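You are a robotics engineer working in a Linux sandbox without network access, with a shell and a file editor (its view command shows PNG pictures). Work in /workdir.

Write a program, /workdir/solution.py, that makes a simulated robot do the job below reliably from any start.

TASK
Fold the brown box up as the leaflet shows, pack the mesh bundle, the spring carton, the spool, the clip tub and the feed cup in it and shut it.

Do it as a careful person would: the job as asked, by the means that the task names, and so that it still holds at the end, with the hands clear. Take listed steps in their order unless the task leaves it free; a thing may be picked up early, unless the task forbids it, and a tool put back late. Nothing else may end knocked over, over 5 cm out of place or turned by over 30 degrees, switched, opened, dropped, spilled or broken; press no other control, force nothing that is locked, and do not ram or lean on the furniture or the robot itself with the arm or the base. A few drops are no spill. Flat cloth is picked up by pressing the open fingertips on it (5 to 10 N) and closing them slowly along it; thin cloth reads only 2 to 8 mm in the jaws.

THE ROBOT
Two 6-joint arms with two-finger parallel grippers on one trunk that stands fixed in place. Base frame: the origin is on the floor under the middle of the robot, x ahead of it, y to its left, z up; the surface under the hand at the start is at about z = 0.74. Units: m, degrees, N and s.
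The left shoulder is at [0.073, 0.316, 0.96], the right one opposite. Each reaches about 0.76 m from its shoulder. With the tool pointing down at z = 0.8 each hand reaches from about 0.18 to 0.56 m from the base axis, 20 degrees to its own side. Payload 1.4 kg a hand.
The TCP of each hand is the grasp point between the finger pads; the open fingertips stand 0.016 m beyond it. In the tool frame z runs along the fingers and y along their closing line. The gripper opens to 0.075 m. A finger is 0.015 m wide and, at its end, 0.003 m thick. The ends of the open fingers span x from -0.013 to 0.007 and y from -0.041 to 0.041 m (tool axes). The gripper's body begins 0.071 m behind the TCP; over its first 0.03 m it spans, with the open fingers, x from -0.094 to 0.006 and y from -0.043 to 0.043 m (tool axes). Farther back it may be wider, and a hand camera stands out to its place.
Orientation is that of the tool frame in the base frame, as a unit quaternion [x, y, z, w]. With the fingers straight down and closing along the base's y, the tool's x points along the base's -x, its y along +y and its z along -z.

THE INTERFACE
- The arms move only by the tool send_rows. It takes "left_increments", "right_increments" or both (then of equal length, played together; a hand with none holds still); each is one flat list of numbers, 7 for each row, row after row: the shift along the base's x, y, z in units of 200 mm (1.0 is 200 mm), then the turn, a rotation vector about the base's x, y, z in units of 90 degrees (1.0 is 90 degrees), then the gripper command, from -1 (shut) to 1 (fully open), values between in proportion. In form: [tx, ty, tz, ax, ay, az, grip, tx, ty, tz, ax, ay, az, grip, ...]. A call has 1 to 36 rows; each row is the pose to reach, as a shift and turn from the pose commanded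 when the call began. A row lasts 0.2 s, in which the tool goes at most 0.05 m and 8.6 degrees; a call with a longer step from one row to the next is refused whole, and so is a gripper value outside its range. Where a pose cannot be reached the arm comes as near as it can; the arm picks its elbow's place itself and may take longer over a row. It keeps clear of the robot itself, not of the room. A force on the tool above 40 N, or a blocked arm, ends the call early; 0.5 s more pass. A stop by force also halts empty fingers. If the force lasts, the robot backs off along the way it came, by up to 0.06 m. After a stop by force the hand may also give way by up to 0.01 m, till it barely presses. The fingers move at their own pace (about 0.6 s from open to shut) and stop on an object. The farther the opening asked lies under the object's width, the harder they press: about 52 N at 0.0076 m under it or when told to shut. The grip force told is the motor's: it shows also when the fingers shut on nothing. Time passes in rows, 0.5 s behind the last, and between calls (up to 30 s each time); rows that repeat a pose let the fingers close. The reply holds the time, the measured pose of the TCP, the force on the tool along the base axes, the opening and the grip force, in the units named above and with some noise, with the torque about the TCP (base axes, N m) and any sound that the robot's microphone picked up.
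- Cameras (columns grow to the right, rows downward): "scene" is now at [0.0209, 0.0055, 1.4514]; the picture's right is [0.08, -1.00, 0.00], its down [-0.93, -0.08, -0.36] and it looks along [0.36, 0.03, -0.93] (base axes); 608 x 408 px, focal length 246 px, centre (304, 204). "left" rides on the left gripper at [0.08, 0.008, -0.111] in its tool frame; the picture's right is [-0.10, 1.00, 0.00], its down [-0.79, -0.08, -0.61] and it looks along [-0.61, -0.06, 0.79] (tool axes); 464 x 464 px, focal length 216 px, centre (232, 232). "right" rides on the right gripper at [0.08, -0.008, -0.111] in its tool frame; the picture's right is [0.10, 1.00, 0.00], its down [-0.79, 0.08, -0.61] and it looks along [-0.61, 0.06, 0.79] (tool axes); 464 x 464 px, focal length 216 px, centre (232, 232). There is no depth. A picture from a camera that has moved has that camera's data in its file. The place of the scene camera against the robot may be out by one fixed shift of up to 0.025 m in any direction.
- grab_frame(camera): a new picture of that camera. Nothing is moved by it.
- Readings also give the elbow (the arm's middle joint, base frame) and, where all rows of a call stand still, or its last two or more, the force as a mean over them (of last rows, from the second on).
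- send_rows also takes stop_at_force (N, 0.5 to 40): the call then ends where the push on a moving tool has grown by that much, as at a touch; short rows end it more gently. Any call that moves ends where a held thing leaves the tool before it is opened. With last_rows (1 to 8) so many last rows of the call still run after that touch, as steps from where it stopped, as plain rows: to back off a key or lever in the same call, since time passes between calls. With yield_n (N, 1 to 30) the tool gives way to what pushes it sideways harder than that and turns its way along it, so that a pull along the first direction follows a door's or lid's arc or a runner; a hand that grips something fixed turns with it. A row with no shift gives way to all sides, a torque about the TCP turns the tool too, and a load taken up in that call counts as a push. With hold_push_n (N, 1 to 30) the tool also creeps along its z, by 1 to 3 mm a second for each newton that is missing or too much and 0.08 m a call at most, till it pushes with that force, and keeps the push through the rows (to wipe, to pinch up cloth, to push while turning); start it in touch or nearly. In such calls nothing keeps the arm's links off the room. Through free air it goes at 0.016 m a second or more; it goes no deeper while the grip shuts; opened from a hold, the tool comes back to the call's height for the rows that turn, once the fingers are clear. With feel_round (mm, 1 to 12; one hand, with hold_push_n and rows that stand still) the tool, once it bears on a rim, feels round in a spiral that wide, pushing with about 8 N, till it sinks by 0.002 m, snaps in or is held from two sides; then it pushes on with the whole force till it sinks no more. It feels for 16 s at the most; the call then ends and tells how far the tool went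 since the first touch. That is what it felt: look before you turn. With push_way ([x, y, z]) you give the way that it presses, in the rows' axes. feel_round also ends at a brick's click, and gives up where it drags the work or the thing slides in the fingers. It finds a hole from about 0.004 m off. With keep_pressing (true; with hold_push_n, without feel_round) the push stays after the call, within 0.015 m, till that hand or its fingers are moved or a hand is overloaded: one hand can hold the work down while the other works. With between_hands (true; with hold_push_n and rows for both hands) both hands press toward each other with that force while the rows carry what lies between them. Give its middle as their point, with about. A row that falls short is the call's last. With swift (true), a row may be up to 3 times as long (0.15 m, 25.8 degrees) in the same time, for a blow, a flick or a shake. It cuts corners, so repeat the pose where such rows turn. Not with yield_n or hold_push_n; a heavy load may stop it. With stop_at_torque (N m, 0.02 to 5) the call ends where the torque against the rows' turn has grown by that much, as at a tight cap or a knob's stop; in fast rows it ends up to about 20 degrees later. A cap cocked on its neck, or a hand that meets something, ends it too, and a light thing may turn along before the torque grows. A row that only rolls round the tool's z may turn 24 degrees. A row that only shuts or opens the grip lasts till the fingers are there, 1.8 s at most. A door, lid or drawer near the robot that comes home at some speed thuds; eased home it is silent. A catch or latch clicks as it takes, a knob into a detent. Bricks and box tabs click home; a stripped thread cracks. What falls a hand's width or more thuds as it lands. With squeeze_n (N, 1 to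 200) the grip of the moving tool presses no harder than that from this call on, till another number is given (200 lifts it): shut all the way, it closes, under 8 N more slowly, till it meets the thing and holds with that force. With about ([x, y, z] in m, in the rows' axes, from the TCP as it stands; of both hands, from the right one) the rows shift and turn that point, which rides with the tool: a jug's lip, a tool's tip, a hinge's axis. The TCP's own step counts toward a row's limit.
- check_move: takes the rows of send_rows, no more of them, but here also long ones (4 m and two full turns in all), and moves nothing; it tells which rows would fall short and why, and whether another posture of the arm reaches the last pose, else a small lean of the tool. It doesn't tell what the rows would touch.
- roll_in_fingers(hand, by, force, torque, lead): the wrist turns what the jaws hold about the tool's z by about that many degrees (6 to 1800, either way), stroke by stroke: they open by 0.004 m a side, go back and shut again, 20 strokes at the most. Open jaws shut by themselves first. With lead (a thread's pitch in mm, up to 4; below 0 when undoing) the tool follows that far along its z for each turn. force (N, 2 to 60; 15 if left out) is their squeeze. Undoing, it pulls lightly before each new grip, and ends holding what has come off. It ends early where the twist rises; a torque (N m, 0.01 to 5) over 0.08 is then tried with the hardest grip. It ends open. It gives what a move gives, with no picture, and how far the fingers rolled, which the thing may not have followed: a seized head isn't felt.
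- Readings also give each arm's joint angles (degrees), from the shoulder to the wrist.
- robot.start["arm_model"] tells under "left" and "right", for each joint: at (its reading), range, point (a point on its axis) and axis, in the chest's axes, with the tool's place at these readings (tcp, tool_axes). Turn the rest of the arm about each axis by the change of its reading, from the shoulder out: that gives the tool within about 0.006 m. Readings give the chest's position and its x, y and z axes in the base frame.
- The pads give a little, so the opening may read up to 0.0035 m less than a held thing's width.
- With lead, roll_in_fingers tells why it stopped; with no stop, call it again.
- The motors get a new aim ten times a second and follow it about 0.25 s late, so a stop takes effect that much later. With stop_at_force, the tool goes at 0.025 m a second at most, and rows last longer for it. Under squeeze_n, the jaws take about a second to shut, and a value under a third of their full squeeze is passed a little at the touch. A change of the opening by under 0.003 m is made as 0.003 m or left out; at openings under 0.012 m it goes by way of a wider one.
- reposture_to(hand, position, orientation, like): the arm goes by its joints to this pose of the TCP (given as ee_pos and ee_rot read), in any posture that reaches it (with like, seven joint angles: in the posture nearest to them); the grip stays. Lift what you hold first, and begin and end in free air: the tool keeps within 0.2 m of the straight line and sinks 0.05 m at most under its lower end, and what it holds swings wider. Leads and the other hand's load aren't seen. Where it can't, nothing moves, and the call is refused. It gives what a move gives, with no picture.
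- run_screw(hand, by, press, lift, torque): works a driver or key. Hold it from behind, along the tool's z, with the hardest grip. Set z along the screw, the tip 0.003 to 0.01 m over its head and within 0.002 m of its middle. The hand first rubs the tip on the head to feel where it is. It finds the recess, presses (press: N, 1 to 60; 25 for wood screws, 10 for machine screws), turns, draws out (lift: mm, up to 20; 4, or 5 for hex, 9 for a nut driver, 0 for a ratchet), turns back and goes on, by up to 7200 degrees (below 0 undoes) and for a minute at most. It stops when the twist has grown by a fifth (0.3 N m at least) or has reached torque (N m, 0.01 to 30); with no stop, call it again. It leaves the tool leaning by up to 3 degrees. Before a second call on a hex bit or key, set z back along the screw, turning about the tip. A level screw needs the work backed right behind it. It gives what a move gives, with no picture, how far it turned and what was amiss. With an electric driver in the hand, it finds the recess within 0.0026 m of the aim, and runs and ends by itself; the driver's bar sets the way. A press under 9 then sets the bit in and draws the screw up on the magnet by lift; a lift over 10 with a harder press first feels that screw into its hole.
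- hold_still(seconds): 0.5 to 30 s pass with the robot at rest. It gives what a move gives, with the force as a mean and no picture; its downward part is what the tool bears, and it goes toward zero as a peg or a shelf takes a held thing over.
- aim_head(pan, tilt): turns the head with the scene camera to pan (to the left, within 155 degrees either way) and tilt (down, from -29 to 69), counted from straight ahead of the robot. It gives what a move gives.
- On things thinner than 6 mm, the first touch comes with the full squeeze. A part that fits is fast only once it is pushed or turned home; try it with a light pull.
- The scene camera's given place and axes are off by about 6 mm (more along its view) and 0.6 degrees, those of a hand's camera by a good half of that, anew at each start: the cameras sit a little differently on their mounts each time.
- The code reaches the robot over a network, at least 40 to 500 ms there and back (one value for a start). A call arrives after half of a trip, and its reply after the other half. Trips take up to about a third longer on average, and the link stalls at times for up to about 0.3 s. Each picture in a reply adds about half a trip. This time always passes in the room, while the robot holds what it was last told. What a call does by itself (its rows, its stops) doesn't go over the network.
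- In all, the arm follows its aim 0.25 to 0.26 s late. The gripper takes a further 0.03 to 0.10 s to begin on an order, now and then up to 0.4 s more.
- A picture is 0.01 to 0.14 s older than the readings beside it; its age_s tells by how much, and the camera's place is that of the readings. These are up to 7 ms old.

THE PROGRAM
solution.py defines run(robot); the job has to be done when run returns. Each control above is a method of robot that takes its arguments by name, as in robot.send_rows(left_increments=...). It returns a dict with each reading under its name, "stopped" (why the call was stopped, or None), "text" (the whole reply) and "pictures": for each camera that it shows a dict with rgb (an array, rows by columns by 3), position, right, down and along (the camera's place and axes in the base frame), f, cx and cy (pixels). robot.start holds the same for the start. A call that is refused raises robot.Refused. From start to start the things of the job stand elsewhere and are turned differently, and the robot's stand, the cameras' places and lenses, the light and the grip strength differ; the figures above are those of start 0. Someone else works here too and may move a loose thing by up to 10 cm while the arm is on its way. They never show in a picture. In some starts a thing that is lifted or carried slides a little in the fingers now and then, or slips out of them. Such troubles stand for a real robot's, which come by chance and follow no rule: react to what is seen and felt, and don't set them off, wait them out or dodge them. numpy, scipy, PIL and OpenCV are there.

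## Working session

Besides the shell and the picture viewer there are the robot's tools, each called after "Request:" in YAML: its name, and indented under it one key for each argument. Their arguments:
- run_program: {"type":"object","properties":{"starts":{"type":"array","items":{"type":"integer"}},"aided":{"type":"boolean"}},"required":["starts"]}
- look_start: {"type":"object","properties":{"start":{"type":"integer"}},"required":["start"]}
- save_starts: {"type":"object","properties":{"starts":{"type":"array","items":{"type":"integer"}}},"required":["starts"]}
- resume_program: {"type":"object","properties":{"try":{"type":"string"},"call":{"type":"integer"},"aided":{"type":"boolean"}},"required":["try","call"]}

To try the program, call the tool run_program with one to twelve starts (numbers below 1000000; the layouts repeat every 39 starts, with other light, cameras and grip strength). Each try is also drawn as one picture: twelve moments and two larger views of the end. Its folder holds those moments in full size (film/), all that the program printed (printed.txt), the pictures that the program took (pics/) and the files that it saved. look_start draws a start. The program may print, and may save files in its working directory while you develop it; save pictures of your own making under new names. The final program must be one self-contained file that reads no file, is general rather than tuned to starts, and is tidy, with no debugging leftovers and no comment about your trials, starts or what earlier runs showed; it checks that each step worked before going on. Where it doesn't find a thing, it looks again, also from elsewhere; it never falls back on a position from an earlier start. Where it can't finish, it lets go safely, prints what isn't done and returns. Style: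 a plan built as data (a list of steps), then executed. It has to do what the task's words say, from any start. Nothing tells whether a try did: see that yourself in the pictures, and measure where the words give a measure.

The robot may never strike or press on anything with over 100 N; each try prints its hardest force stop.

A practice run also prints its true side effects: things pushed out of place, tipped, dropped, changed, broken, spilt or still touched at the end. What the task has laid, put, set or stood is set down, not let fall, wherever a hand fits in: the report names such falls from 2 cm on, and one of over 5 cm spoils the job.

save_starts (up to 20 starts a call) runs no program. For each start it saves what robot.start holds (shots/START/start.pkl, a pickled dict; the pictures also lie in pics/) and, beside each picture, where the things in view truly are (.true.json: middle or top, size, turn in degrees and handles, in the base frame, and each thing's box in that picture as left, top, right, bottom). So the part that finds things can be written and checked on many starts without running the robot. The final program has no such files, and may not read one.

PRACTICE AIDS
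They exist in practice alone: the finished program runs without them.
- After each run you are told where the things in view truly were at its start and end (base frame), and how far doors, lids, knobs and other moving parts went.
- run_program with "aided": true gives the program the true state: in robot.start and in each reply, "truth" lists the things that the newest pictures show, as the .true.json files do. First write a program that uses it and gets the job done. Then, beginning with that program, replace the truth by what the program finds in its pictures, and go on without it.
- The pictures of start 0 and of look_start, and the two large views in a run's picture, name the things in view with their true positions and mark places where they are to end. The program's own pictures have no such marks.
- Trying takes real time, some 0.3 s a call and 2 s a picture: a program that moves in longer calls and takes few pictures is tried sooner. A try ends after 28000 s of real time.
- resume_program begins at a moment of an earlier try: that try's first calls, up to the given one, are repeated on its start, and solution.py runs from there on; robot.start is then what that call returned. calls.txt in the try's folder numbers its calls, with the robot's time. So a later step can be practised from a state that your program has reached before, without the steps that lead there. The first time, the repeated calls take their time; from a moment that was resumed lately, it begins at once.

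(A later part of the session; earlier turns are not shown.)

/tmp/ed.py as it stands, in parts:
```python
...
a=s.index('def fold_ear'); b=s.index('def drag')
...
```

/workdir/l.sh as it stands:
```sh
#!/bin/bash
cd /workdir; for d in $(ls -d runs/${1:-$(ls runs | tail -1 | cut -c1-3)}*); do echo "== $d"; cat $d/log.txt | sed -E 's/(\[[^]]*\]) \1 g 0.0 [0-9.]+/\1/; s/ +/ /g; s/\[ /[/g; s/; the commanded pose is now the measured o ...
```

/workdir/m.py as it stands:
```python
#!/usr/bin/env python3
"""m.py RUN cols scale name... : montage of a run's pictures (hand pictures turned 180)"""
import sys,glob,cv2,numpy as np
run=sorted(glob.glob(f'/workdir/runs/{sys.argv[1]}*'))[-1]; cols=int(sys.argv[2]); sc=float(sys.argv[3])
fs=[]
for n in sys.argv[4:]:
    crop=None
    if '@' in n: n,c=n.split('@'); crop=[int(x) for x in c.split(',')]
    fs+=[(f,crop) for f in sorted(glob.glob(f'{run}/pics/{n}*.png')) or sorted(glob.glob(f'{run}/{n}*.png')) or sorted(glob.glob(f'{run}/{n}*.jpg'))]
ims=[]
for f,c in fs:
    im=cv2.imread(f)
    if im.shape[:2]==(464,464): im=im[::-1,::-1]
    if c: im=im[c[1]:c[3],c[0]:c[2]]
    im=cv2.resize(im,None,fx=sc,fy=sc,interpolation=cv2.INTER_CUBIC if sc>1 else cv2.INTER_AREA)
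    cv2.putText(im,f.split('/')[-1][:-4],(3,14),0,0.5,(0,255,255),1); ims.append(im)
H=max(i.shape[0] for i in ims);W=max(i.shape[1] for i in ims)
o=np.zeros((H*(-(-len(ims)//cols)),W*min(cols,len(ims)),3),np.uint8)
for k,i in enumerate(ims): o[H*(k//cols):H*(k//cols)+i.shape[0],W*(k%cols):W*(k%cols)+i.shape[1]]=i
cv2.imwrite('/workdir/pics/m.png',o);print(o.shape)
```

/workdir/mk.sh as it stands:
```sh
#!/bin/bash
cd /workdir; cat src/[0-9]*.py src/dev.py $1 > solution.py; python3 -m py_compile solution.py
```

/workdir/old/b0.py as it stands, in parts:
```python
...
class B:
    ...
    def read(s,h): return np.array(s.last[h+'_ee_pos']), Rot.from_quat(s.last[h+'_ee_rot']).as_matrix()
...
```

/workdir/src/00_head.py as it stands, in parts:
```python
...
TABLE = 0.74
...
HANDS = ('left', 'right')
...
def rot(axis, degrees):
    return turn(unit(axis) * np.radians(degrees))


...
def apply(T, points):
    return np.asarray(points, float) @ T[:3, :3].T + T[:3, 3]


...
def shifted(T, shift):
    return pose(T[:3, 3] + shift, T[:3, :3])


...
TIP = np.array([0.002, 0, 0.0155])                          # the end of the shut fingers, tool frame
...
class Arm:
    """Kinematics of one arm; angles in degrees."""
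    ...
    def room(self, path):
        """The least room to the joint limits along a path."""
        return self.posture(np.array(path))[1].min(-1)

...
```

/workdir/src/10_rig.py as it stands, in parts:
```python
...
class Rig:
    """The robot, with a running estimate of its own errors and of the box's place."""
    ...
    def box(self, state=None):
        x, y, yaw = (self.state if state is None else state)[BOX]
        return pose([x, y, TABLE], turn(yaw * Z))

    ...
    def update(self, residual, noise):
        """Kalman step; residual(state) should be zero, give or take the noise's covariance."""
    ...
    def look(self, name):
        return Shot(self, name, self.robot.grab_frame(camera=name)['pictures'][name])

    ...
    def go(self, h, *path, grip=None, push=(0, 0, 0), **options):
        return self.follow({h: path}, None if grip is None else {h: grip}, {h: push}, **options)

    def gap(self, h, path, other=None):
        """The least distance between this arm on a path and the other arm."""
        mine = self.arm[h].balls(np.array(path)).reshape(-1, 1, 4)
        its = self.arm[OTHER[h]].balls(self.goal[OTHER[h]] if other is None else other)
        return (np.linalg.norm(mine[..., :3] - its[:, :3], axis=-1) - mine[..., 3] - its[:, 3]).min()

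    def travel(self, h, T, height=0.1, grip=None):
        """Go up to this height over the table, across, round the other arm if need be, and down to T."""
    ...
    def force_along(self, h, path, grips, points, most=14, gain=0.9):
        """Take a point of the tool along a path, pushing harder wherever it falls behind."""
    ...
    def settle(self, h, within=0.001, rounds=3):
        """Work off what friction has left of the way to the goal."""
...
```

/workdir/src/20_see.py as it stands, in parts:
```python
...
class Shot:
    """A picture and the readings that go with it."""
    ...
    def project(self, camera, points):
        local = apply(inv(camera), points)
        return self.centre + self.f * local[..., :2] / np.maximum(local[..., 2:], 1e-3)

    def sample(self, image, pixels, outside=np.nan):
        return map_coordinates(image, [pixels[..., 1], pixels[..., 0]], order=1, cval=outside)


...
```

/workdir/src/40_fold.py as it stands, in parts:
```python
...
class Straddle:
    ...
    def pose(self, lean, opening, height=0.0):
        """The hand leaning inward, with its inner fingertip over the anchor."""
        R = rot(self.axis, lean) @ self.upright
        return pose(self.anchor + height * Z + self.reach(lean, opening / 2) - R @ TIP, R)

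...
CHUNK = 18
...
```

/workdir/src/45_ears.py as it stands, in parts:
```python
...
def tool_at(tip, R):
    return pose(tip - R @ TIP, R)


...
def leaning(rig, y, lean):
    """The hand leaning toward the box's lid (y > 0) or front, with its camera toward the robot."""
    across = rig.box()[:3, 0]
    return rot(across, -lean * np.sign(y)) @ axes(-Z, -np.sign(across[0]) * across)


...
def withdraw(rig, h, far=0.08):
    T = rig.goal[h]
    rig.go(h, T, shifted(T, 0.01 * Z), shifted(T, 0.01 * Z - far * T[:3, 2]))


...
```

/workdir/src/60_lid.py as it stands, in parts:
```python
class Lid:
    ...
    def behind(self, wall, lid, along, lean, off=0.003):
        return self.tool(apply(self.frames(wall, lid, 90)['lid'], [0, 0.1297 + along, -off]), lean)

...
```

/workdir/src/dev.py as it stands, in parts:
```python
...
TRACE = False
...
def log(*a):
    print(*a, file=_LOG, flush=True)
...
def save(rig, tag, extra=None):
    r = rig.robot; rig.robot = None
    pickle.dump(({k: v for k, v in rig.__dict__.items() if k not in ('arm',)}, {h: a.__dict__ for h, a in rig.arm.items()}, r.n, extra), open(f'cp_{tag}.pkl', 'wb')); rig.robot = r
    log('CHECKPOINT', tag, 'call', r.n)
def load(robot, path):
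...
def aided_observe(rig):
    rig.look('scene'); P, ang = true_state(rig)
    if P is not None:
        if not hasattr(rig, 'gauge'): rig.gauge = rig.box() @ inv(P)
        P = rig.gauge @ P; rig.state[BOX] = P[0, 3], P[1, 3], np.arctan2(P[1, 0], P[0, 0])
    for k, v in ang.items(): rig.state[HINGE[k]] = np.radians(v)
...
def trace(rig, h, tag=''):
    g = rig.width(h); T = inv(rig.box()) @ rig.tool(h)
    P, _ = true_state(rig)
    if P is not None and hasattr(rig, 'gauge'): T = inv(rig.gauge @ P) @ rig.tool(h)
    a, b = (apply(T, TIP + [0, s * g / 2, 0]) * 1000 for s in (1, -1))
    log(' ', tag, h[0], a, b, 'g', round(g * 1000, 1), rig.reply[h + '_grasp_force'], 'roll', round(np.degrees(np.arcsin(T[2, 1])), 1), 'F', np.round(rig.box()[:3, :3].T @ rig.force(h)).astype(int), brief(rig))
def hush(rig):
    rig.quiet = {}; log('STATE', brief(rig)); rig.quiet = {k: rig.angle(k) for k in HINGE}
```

```bash
cd /workdir && ./l.sh; ls runs/090*/pics | grep png | tail -22 | tr '\n' ' '
```

```text
== runs/090_start25
STATE box 357 114 176.2 BW=34 FW=89 IW=100 LBE=92 LFE=90 LLW=84 LS=88 L=2 LF=90 RBE=87 RFE=90 RLW=87 RS=88 WT=79
 stop l [0.4 -92.1 31.6] -44.5 F [-2 -1 0] box 357 114 176.2 
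room 26.341657386431663 0.033363681217516546
 [49. 0.] r [2.2 205.6 124.1] 59.4 F [1 1 -1] box 357 116 176.1 BW=46
 [76. 0.] r [0.5 125.9 131.1] 52.0 F [3 3 1] box 357 116 176.1 BW=71 L=7
 [90. 15.] r [-0.5 72.6 108.9] 45.3 F [4 5 1] box 358 112 176.0 BW=82 L=4
 [90. 46.] r [0.1 75.7 84.3] 38.2 F [4 13 4] box 360 132 174.9 BW=91 LBE=93 L=4 RBE=93
 [90. 76.] r [0.6 85.6 44.4] 23.3 F [4 21 3] box 358 154 171.1 BW=92 LBE=115 L=4 RBE=115
CHECKPOINT ajar call 595
 flap l [1.5 -81.2 36.8] -32.9 F [-5 -16 -3] box 372 172 159.8 BW=92 LBE=116 L=16 RBE=115
 pre r [0. 92.2 43.9] 24.4 F [1 8 8] box 369 169 159.5 BW=92 LBE=116 L=20 RBE=115
 pushed l [1.1 -82.5 35.3] -31.7 F [-5 -17 -3] box 372 161 155.8 BW=92 LBE=116 L=24 RBE=115
CHECKPOINT tucked call 603
 in r [1.9 92.3 43.1] 23.3 F [3 13 12] box 372 161 155.8 BW=92 LBE=116 L=24 RBE=115
 down 4 r [-0. 95.4 41.2] 25.6 F [2 11 13] box 362 179 166.0 BW=92 LBE=113 L=18 RBE=113
 down 10 r [0.6 96.2 38.8] 25.4 F [2 12 18] box 362 180 166.0 BW=92 LBE=113 L=17 RBE=112
 down 18 r [1.3 98. 36.8] 25.0 F [2 11 26] box 362 180 166.0 BW=91 LBE=111 L=17 RBE=111
CHECKPOINT down call 613
 off r [1.7 89.2 71.2] 25.8 F [1 9 -2] box 363 176 167.8 BW=91 LBE=110 L=11 RBE=110
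18:58
631_left.png 632_scene.png 641_scene.png 646_scene.png 651_scene.png 656_scene.png 661_scene.png 662_left.png 664_left.png 666_scene.png 668_left.png 669_scene.png 671_scene.png 674_scene.png 676_scene.png 678_scene.png 679_left.png 681_scene.png 682_left.png 
```

```bash
cd /workdir && cat > e.py <<'EOF'
def run(robot):
    global TRACE, CHUNK
    rig = load(robot,'089*/cp_stood.pkl'); aided_observe(rig); hush(rig); CHUNK = 18
    h, o = 'right', 'left'
    withdraw(rig, o)
    L = Lid(rig); B = rig.box()
    stop = lambda y, z, lean=38: tool_at(apply(B, [0, y, z]), leaning(rig, -1, lean))
    rig.travel(o, stop(-0.084, 0.056), 0.1, 0.0); rig.settle(o); rig.go(o, *[stop(-0.084, 0.046)] * 2, push=[np.zeros(3), -16 * Z], step=0.004); trace(rig, o, 'stop')
    way = [(w, 0, 0.138, np.interp(w, [40, 90], [-62, -50])) for w in np.linspace(28, 90, 10)]
    way += [(90, l, np.interp(l, [0, 45, 76], [0.138, 0.135, 0.115]), np.interp(l, [0, 76], [-50, -40])) for l in np.linspace(0, 70, 11)[1:]]
    path = [L.behind(*w) for w in way]
    log('room', rig.arm[h].room(path), rig.gap(h, path))
    rig.travel(h, shifted(path[0], 0.03 * L.out), 0.1, 0.0)
    for k in range(0, len(path), 4):
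        rig.force_along(h, path[k:k + 4], 0.0, TIP, most=4); rig.look('scene'); trace(rig, h, np.round(way[k + 3][:2]))
    save(rig, 'ajar')
    rig.look(o)
    rig.go(o, rig.goal[o], stop(-0.088, 0.058), step=0.01); rig.look(o); trace(rig, o, 'flap')
    rig.go(h, L.behind(90, 78, 0.115, -40), push=-3 * Z, step=0.005); rig.look('scene'); trace(rig, h, 'pre')
    rig.go(o, stop(-0.068, 0.056), step=0.004); rig.look(o); rig.look('scene'); trace(rig, o, 'pushed')
    save(rig, 'tucked')
    rig.go(h, L.behind(90, 83, 0.115, -40), push=-4 * Z, step=0.005); rig.look('scene'); trace(rig, h, 'in')
    rig.go(o, stop(-0.11, 0.07), step=0.01)
    for f in (4, 10, 18):
        rig.go(h, L.behind(90, 90, 0.115, -40), push=-f * Z, step=0.005); rig.look('scene'); trace(rig, h, f'down {f}')
    rig.look(o)
    save(rig, 'down')
    rig.go(h, rig.goal[h], shifted(rig.goal[h], 0.05 * Z), step=0.006); rig.look('scene'); rig.look(o); trace(rig, h, 'off')
EOF
./mk.sh e.py
```

```text
(no output)
```

Request:
resume_program:
  try: "089_start25"
  call: 565
  aided: true

```text
start 25: the program ran to its end; ended at 1056 s after 54 calls; force stops 0; side effects: none; picture: runs/091_start25/film.png
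truly, at the start (base frame, m): brown box middle [0.378, 0.141, 0.741], turned -178.0 degrees; mesh bundle middle [0.301, 0.398, 0.75], turned -98.0 degrees; brown box inside top [0.379, 0.139, 0.743], turned -178.0 degrees; spring carton middle [0.365, -0.343, 0.753], turned -99.0 degrees; spool middle [0.402, 0.428, 0.752], turned 62.0 degrees; clip tub middle [0.54, 0.387, 0.754], turned -44.0 degrees; feed cup middle [0.518, -0.258, 0.755], turned 28.0 degrees; brown box wall top middle [0.375, 0.274, 0.741], turned to -0.0 degrees (shut 90.0, open 0.0); brown box inner wall middle [0.374, 0.299, 0.741], turned to 0.0 degrees (shut 90.0, open 0.0); brown box front wall middle [0.376, 0.249, 0.741], turned to -0.0 degrees (shut 90.0, open 0.0); brown box right front ear middle [0.263, 0.248, 0.741], turned to -0.0 degrees (shut 90.0, open 0.0); brown box right side middle [0.265, 0.138, 0.741], turned to 0.0 degrees (shut 90.0, open 0.0); brown box left front ear middle [0.488, 0.254, 0.741], turned to -0.0 degrees (shut 90.0, open 0.0); brown box left side middle [0.492, 0.144, 0.741], turned to 0.0 degrees (shut 90.0, open 0.0); brown box lid flap middle [0.387, -0.169, 0.741], turned to 0.0 degrees (shut 90.0, open 0.0); brown box back wall middle [0.381, 0.033, 0.741], turned to -0.0 degrees (shut 90.0, open 0.0)
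truly, at the end (base frame, m): mesh bundle middle [0.301, 0.398, 0.75], turned -98.0 degrees; brown box inside top [0.357, 0.109, 0.743], turned 176.0 degrees; spring carton middle [0.366, -0.337, 0.753], turned -101.0 degrees; spool middle [0.402, 0.428, 0.752], turned 62.0 degrees; clip tub middle [0.54, 0.387, 0.754], turned -44.0 degrees; brown box wall top middle [0.362, 0.194, 0.785], turned to 79.3 degrees (shut 90.0, open 0.0); brown box lid middle [0.356, 0.106, 0.782], turned to 91.3 degrees (shut 90.0, open 0.0); brown box front wall middle [0.362, 0.197, 0.763], turned to 89.4 degrees (shut 90.0, open 0.0); brown box inner wall middle [0.362, 0.19, 0.765], turned to 99.6 degrees (shut 90.0, open 0.0); brown box lid flap middle [0.362, 0.186, 0.763], turned to 89.6 degrees (shut 90.0, open 0.0); brown box right front ear middle [0.298, 0.198, 0.763], turned to 89.5 degrees (shut 90.0, open 0.0); brown box right lid wing middle [0.269, 0.114, 0.766], turned to 87.4 degrees (shut 90.0, open 0.0); brown box left side middle [0.448, 0.104, 0.763], turned to 89.4 degrees (shut 90.0, open 0.0); brown box right side middle [0.265, 0.116, 0.763], turned to 89.3 degrees (shut 90.0, open 0.0); brown box back wall middle [0.351, 0.024, 0.763], turned to 90.3 degrees (shut 90.0, open 0.0); brown box right back ear middle [0.284, 0.032, 0.763], turned to 89.7 degrees (shut 90.0, open 0.0)
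truly, parts that move: brown box wall top turns from 90 (shut) to 0 (open) degrees: -0 at the start, -0 to 79.4 on the way, 79.3 at the end; brown box inner wall turns from 90 (shut) to 0 (open) degrees: 0 at the start, 0 to 99.6 on the way, 99.6 at the end; brown box front wall turns from 90 (shut) to 0 (open) degrees: -0 at the start, -0 to 89.5 on the way, 89.4 at the end; brown box right front ear turns from 90 (shut) to 0 (open) degrees: -0 at the start, -0 to 89.5 on the way, 89.5 at the end; brown box right side turns from 90 (shut) to 0 (open) degrees: 0 at the start, 0 to 89.3 on the way, 89.3 at the end; brown box left front ear turns from 90 (shut) to 0 (open) degrees: -0 at the start, -0 to -0 on the way, -0 at the end; brown box left side turns from 90 (shut) to 0 (open) degrees: 0 at the start, 0 to 89.4 on the way, 89.4 at the end; brown box lid flap turns from 90 (shut) to 0 (open) degrees: 0 at the start, 0 to 108.3 on the way, 89.6 at the end
```

```bash
cd /workdir && ./l.sh; ls runs/091*/pics | grep png | tail -22 | tr '\n' ' '
```

```text
== runs/091_start25
STATE box 357 114 176.2 BW=34 FW=89 IW=100 LBE=92 LFE=90 LLW=84 LS=88 L=2 LF=90 RBE=87 RFE=90 RLW=87 RS=88 WT=79
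 stop l [-2.1 -87.1 43. ] -37.4 F [0 1 17] box 357 114 176.2 
room 26.341657386431663 0.011763688669279439
 [49. 0.] r [-1.6 209.1 134.9] 60.1 F [-1 2 -1] box 357 114 176.2 BW=47
 [76. 0.] r [-0.3 134.4 176.4] 53.5 F [2 1 -1] box 357 114 176.2 BW=70 L=7
 [90. 14.] r [-0.9 58.2 179.3] 48.3 F [4 4 0] box 357 114 176.2 BW=91 L=11 RBE=90
 [90. 42.] r [0.4 -1.6 148. ] 44.8 F [5 6 1] box 357 114 176.5 BW=91 L=39 RBE=90
 [90. 70.] r [-0.5 -24.3 91.1] 41.3 F [2 4 2] box 357 114 176.3 BW=91 L=67 RBE=90
CHECKPOINT ajar call 598
 flap l [-1.6 -87.6 56.9] -38.4 F [0 1 -1] box 357 114 176.5 BW=91 L=67 RBE=90
 pre r [-0.4 -22.3 70.3] 39.2 F [1 3 4] box 357 114 176.5 BW=91 L=76 RBE=90
 pushed l [-1.3 -72.7 55. ] -37.6 F [-2 -3 -1] box 357 112 176.4 BW=90 L=77 LF=108 RBE=90
CHECKPOINT tucked call 606
 in r [-0.6 -24.5 55.6] 38.2 F [-1 1 3] box 357 110 176.3 BW=90 L=84 LF=100 RBE=90
 down 4 r [-0.4 -25.9 41.4] 38.0 F [2 3 3] box 357 110 176.2 BW=91 L=91 RBE=90
 down 10 r [-0.4 -25. 38.4] 37.5 F [0 3 9] box 357 110 176.2 BW=91 L=92 RBE=90
 down 18 r [1.1 -23.2 35.6] 37.0 F [1 2 17] box 357 110 176.2 BW=91 L=92 RBE=90
CHECKPOINT down call 616
 off r [-2.3 -26.6 95. ] 39.0 F [0 1 -3] BW=90 L=91 RBE=90
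19:00
632_left.png 633_scene.png 645_scene.png 650_scene.png 655_scene.png 660_scene.png 665_scene.png 666_left.png 668_left.png 670_scene.png 672_left.png 673_scene.png 675_scene.png 678_scene.png 680_scene.png 682_scene.png 683_left.png 685_scene.png 686_left.png 
```

```bash
cd /workdir; cp e.py exp_shut.py; ./m.py 091 3 1.1 '665_scene@150,80,480,290' '673_scene@150,80,480,290' '685_scene@150,80,480,290' '666_left@70,100,400,310' '672_left@70,100,400,310' '686_left@70,100,400,310'
```

```text
(462, 1089, 3)
```

View /workdir/pics/m.png

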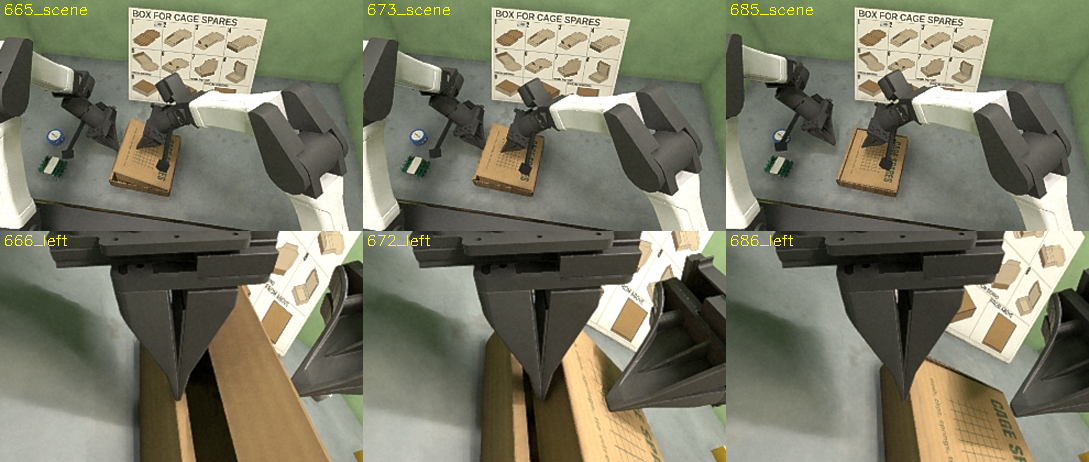

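```bash
cd /workdir && ls runs/088*/pics | tr '\n' ' ' | cut -c1-900; echo; cat runs/088*/pics/$(ls runs/088*/pics | grep left.json | tail -1); cat shots/25/pics/000_scene.true.json | cut -c1-1500; ./m.py 088 3 0.8 '5*_left' '5*_right'
```

```text
512_scene.json 512_scene.png 520_scene.json 520_scene.png 528_scene.json 528_scene.png 545_scene.json 545_scene.png 548_scene.json 548_scene.png 558_right.json 558_right.png 559_scene.json 559_scene.png 568_right.json 568_right.png 569_scene.json 569_scene.png 582_scene.json 582_scene.png 595_scene.json 595_scene.png 604_scene.json 604_scene.png 

{"time_s": 0.0, "things": [{"name": "brown box", "centre": [0.378, 0.141, 0.741], "size": [0.183, 0.173, 0.003], "yaw": -178.0, "tilt": 0, "foot_top_z": [0.74, 0.743], "box": [247, 198, 306, 250]}, {"name": "mesh bundle", "centre": [0.301, 0.398, 0.75], "size": [0.079, 0.054, 0.021], "yaw": -98.0, "tilt": 0, "foot_top_z": [0.74, 0.761], "box": [184, 221, 212, 242]}, {"name": "brown box inside", "top": [0.379, 0.139, 0.743], "size": [0.156, 0.136], "yaw": -178.0}, {"name": "spring carton", "centre": [0.365, -0.343, 0.753], "size": [0.07, 0.036, 0.026], "yaw": -99.0, "tilt": 0, "foot_top_z": [0.74, 0.766], "box": [409, 234, 435, 252]}, {"name": "spool", "centre": [0.402, 0.428, 0.752], "size": [0.05, 0.05, 0.024], "yaw": 62.0, "tilt": 0, "foot_top_z": [0.74, 0.764], "box": [192, 198, 209, 212]}, {"name": "clip tub", "centre": [0.54, 0.387, 0.754], "size": [0.049, 0.049, 0.029], "yaw": -44.0, "tilt": 0, "foot_top_z": [0.74, 0.769], "box": [220, 169, 228, 182]}, {"name": "feed cup", "centre": [0.518, -0.258, 0.755], "size": [0.042, 0.041, 0.03], "yaw": 28.0, "tilt": 0, "foot_top_z": [0.74, 0.77], "box": [386, 194, 400, 207]}, {"name": "brown box wall top", "centre": [0.375, 0.274, 0.741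], "moves": "turns", "axis": [1.0, 0.03, 0.0], "pivot": [0.375, 0.271, 0.741], "now": -0.0, "shut_open": [90.0, 0.0], "box": [233, 197, 248, 242]}, {"name": "brown box inner wall", "centre": [0.374, 0.299, 0.741], "handles": [[0.374, 0.312, 0.741]], "moves": "turns", "axis": [1.0, 0.03, 0.0], "pivo
(371, 742, 3)cat: runs/088_start25/pics/: Is a directory
```

View /workdir/pics/m.png

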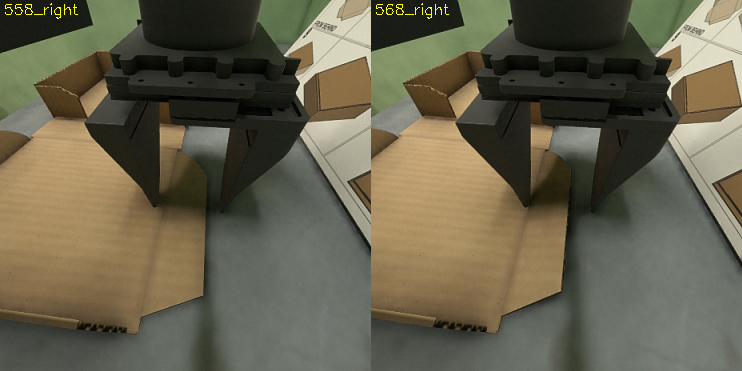

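```bash
cd /workdir && cat > /tmp/a.py <<'EOF'
import json,cv2,numpy as np
names=['mesh bundle','spring carton','spool','clip tub','feed cup']
rows=[]
for n in names:
    row=[]
    for s in range(0,39):
        t={x['name']:x for x in json.load(open(f'shots/{s}/pics/000_scene.true.json'))['things']}
        if n not in t: continue
        im=cv2.imread(f'shots/{s}/pics/000_scene.png'); b=t[n]['box']; c=((b[0]+b[2])//2,(b[1]+b[3])//2)
        p=cv2.getRectSubPix(im,(40,40),c); p=cv2.resize(p,None,fx=2,fy=2,interpolation=cv2.INTER_CUBIC); cv2.putText(p,str(s),(1,10),0,.35,(0,255,255)); row.append(p)
    row=(row+[row[0]*0]*30)[:28]
    rows+= [np.hstack(row[:14])]+([np.hstack(row[14:])] if n in('feed cup','mesh bundle') else [])
cv2.imwrite('pics/m.png',np.vstack(rows))
ims=[cv2.resize(cv2.imread(f'shots/{s}/pics/000_scene.png')[0:330],None,fx=.62,fy=.62,interpolation=cv2.INTER_AREA) for s in (4,10,14,16,23,31,34,2,8)]
cv2.imwrite('pics/m2.png',np.vstack([np.hstack(ims[k:k+3]) for k in (0,3,6)]))
EOF
python3 /tmp/a.py
```

```text
Traceback (most recent call last):
  File "/tmp/a.py", line 9, in <module>
    im=cv2.imread(f'shots/{s}/pics/000_scene.png'); b=t[n]['box']; c=((b[0]+b[2])//2,(b[1]+b[3])//2)
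                                                      ~~~~^^^^^^^
KeyError: 'box'
```

View /workdir/pics/m.png

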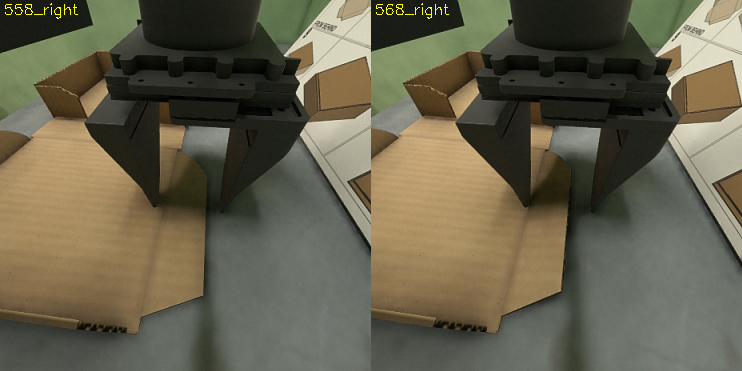

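View /workdir/pics/m2.png

```text
The path /workdir/pics/m2.png does not exist. Please provide a valid path.
```

```bash
cd /workdir && sed -i "s/if n not in t: continue/if 'box' not in t.get(n,{}): continue/" /tmp/a.py && python3 /tmp/a.py
```

```text
(no output)
```

View /workdir/pics/m.png

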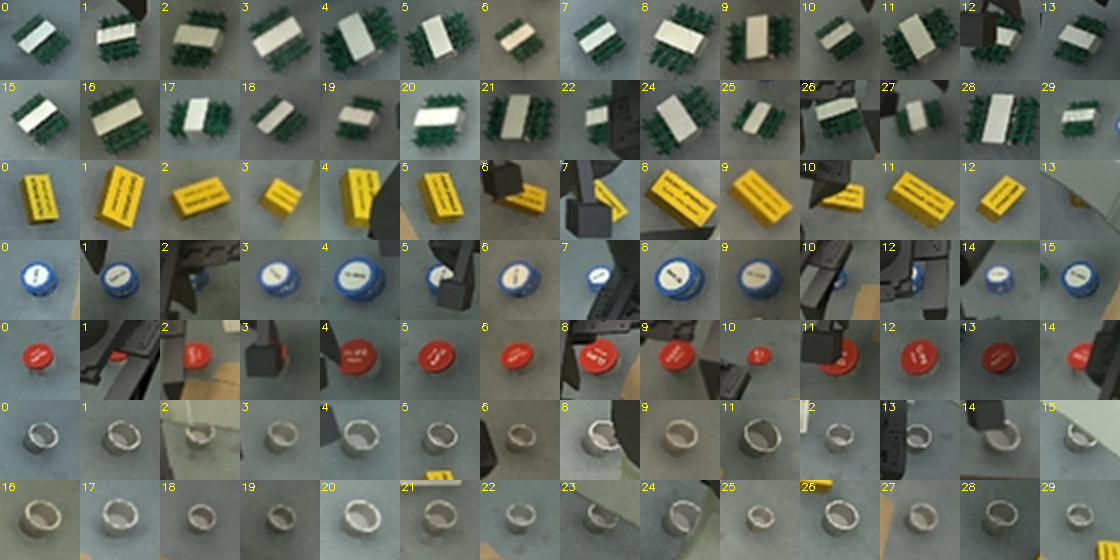

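View /workdir/pics/m2.png

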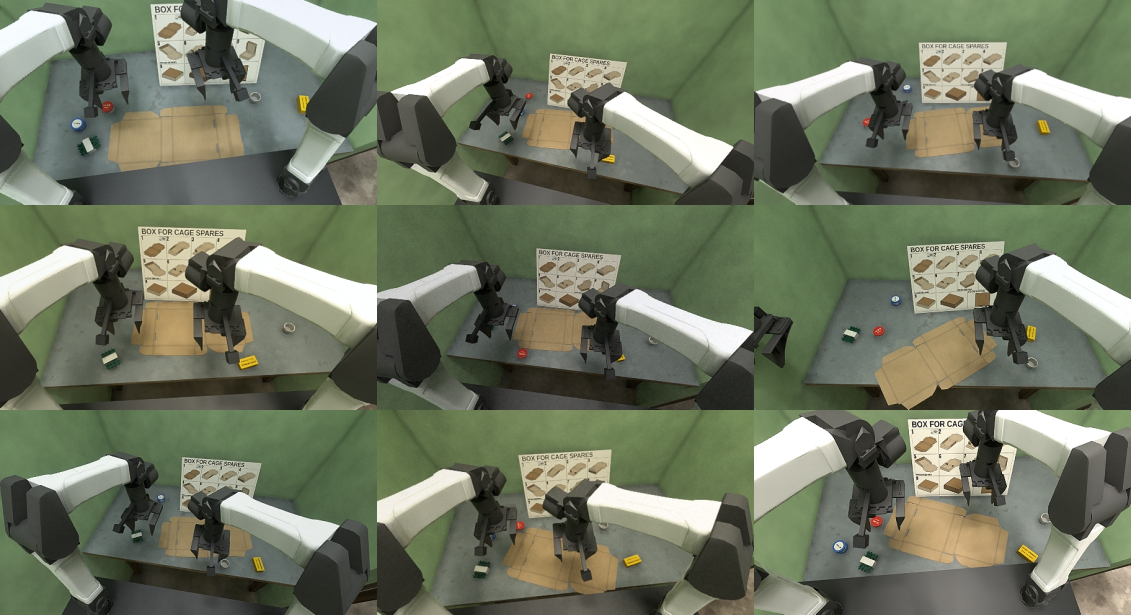

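```bash
cd /workdir && cat off.py; cat > /tmp/a.py <<'EOF'
exec(open('/workdir/off.py').read())
import json
names=['mesh bundle','spring carton','spool','clip tub','feed cup']
out=[]
for s in range(39):
    st=pickle.load(open(f'shots/{s}/start.pkl','rb')); t={}
    for c in ('scene','left','right'): t.update({x['name']:x for x in json.load(open(f'shots/{s}/pics/000_{c}.true.json'))['things']})
    arms={h:Arm(st,h) for h in HANDS}
    for n in names:
        if n in t:
            p=np.array(t[n]['centre']); d=min(np.linalg.norm((p-a.points[0])[:2]) for a in arms.values()); out.append((round(d,3),s,n[:6],p[0],p[1],t[n]['yaw']))
    if s<3: print(arms['left'].points[0]*1000, [n for n in names if n not in t])
out.sort(reverse=True); print(len(out)); print(' '.join(str(tuple(map(lambda v: v if isinstance(v,(str,int)) else float(v),o))) for o in out[:16])); print(np.histogram([o[0] for o in out],np.arange(.1,.8,.05))[0])
print([tuple(map(str,o)) for o in out[-4:]], sorted(o[3] for o in out)[:6])
EOF
python3 /tmp/a.py
```

```text
import os; os.makedirs('/tmp/o',exist_ok=True); os.chdir('/tmp/o')
src=open('/workdir/solution.py').read(); exec(src)
class R0: start=None; Refused=ExceptionTraceback (most recent call last):
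  File "/tmp/a.py", line 6, in <module>
    st=pickle.load(open(f'shots/{s}/start.pkl','rb')); t={}
                   ~~~~^^^^^^^^^^^^^^^^^^^^^^^^^^^^^
FileNotFoundError: [Errno 2] No such file or directory: 'shots/0/start.pkl'
```

```bash
cd /workdir && sed -i "s#f'shots/#f'/workdir/shots/#g" /tmp/a.py && python3 /tmp/a.py
```

```text
[ 60.  300.1 919.1] []
[ 60.1 300.  919. ] []
[ 59.9 300.  919. ] []
193
(0.721, 14, 'spool', 0.781, 0.284, -92.0) (0.686, 34, 'spool', 0.746, 0.282, 96.0) (0.671, 31, 'spool', 0.729, 0.248, 5.0) (0.658, 10, 'clip t', 0.707, 0.422, 27.0) (0.614, 34, 'clip t', 0.671, 0.368, 124.0) (0.61, 35, 'feed c', 0.666, -0.367, -95.0) (0.607, 10, 'feed c', 0.667, -0.315, -136.0) (0.606, 36, 'mesh b', 0.665, 0.33, 37.0) (0.6, 16, 'spool', 0.656, 0.232, -60.0) (0.598, 29, 'mesh b', 0.631, 0.478, 2.0) (0.595, 20, 'spool', 0.653, 0.352, 38.0) (0.584, 14, 'mesh b', 0.644, 0.272, -153.0) (0.565, 23, 'spool', 0.618, 0.391, 23.0) (0.559, 7, 'clip t', 0.619, 0.325, -68.0) (0.552, 7, 'spool', 0.591, 0.452, -41.0) (0.551, 17, 'clip t', 0.606, 0.379, 63.0)
[ 0  8 18 22 29 27 27 28 18  8  4  3  1]
[('0.183', '18', 'spring', '0.242', '-0.277', '-126.0'), ('0.179', '8', 'spring', '0.222', '-0.375', '-138.0'), ('0.176', '19', 'spool', '0.218', '0.379', '29.0'), ('0.175', '21', 'clip t', '0.227', '0.247', '-105.0')] [np.float64(0.218), np.float64(0.222), np.float64(0.227), np.float64(0.231), np.float64(0.242), np.float64(0.244)]
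```

```bash
cd /workdir && cat > /tmp/a.py <<'EOF'
exec(open('/workdir/off.py').read())
import json
np.set_printoptions(precision=2)
res={c:[] for c in ('scene','left','right')}
for s in range(39):
    st=pickle.load(open(f'/workdir/shots/{s}/start.pkl','rb')); t={}
    for c in ('scene','left','right'): t.update({x['name']:x for x in json.load(open(f'/workdir/shots/{s}/pics/000_{c}.true.json'))['things']})
    class R: start=st
    rig=Rig(R)
    if 'brown box' not in t: continue
    B=pose([*t['brown box']['centre'][:2],TABLE],rot(Z,t['brown box']['yaw']))
    g=np.array([(x,y,0) for x in np.linspace(-.1,.1,9) for y in np.linspace(-.1,.27,15)]); r=np.array([(x,y,0) for x in np.linspace(-.16,.16,17) for y in (-.23,-.21,.36,.38)]+[(x,y,0) for x in (-.16,.16) for y in np.linspace(-.2,.35,20)])
    for c in res:
        sh=Shot(rig,c,st['pictures'][c]); f=lambda im,P: sh.sample(im,sh.project(sh.given,apply(B,P)))
        w,l,w2,l2=f(sh.warmth,g),f(sh.light,g),f(sh.warmth,r),f(sh.light,r)
        k=(w>.1)&(l>60); k2=(w2<.1)&(l2>60)&(l2<170)
        if k.sum()>15 and k2.sum()>15:
            G=(sh.rgb[...,1]*1.0-(sh.rgb[...,0]*.5+sh.rgb[...,2]*.5))/(sh.light+1)
            res[c].append([np.median(w[k]),np.median(l[k]),np.median(w2[k2]),np.median(l2[k2]),np.median(f(G,g)[k]),np.median(f(G,r)[k2]),sh.f])
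for c in res: a=np.array(res[c]); print(c,len(a)); print(np.percentile(a,[0,10,50,90,100],axis=0))
EOF
python3 /tmp/a.py
```

```text
scene 39
[[  0.16 111.7   -0.08  87.21   0.03   0.02 226.9 ]
 [  0.18 121.07  -0.04  93.29   0.04   0.04 232.54]
 [  0.23 143.86  -0.01 115.07   0.06   0.05 269.8 ]
 [  0.28 161.57   0.05 129.1    0.07   0.07 307.98]
 [  0.32 187.47   0.09 156.84   0.1    0.08 316.1 ]]
left 38
[[  0.15  99.98  -0.08  89.13   0.02   0.   216.3 ]
 [  0.18 126.26  -0.06  97.     0.04   0.04 216.3 ]
 [  0.23 145.95  -0.01 113.86   0.06   0.06 216.3 ]
 [  0.28 166.87   0.05 131.24   0.08   0.08 216.3 ]
 [  0.3  185.81   0.05 146.9    0.1    0.09 216.3 ]]
right 37
[[  0.17 100.56  -0.08  79.74   0.03   0.03 216.3 ]
 [  0.19 120.83  -0.04  97.38   0.04   0.03 216.3 ]
 [  0.23 150.65  -0.01 124.28   0.06   0.06 216.3 ]
 [  0.27 174.85   0.04 149.39   0.07   0.08 216.3 ]
 [  0.3  183.13   0.07 162.46   0.09   0.09 216.3 ]]
```

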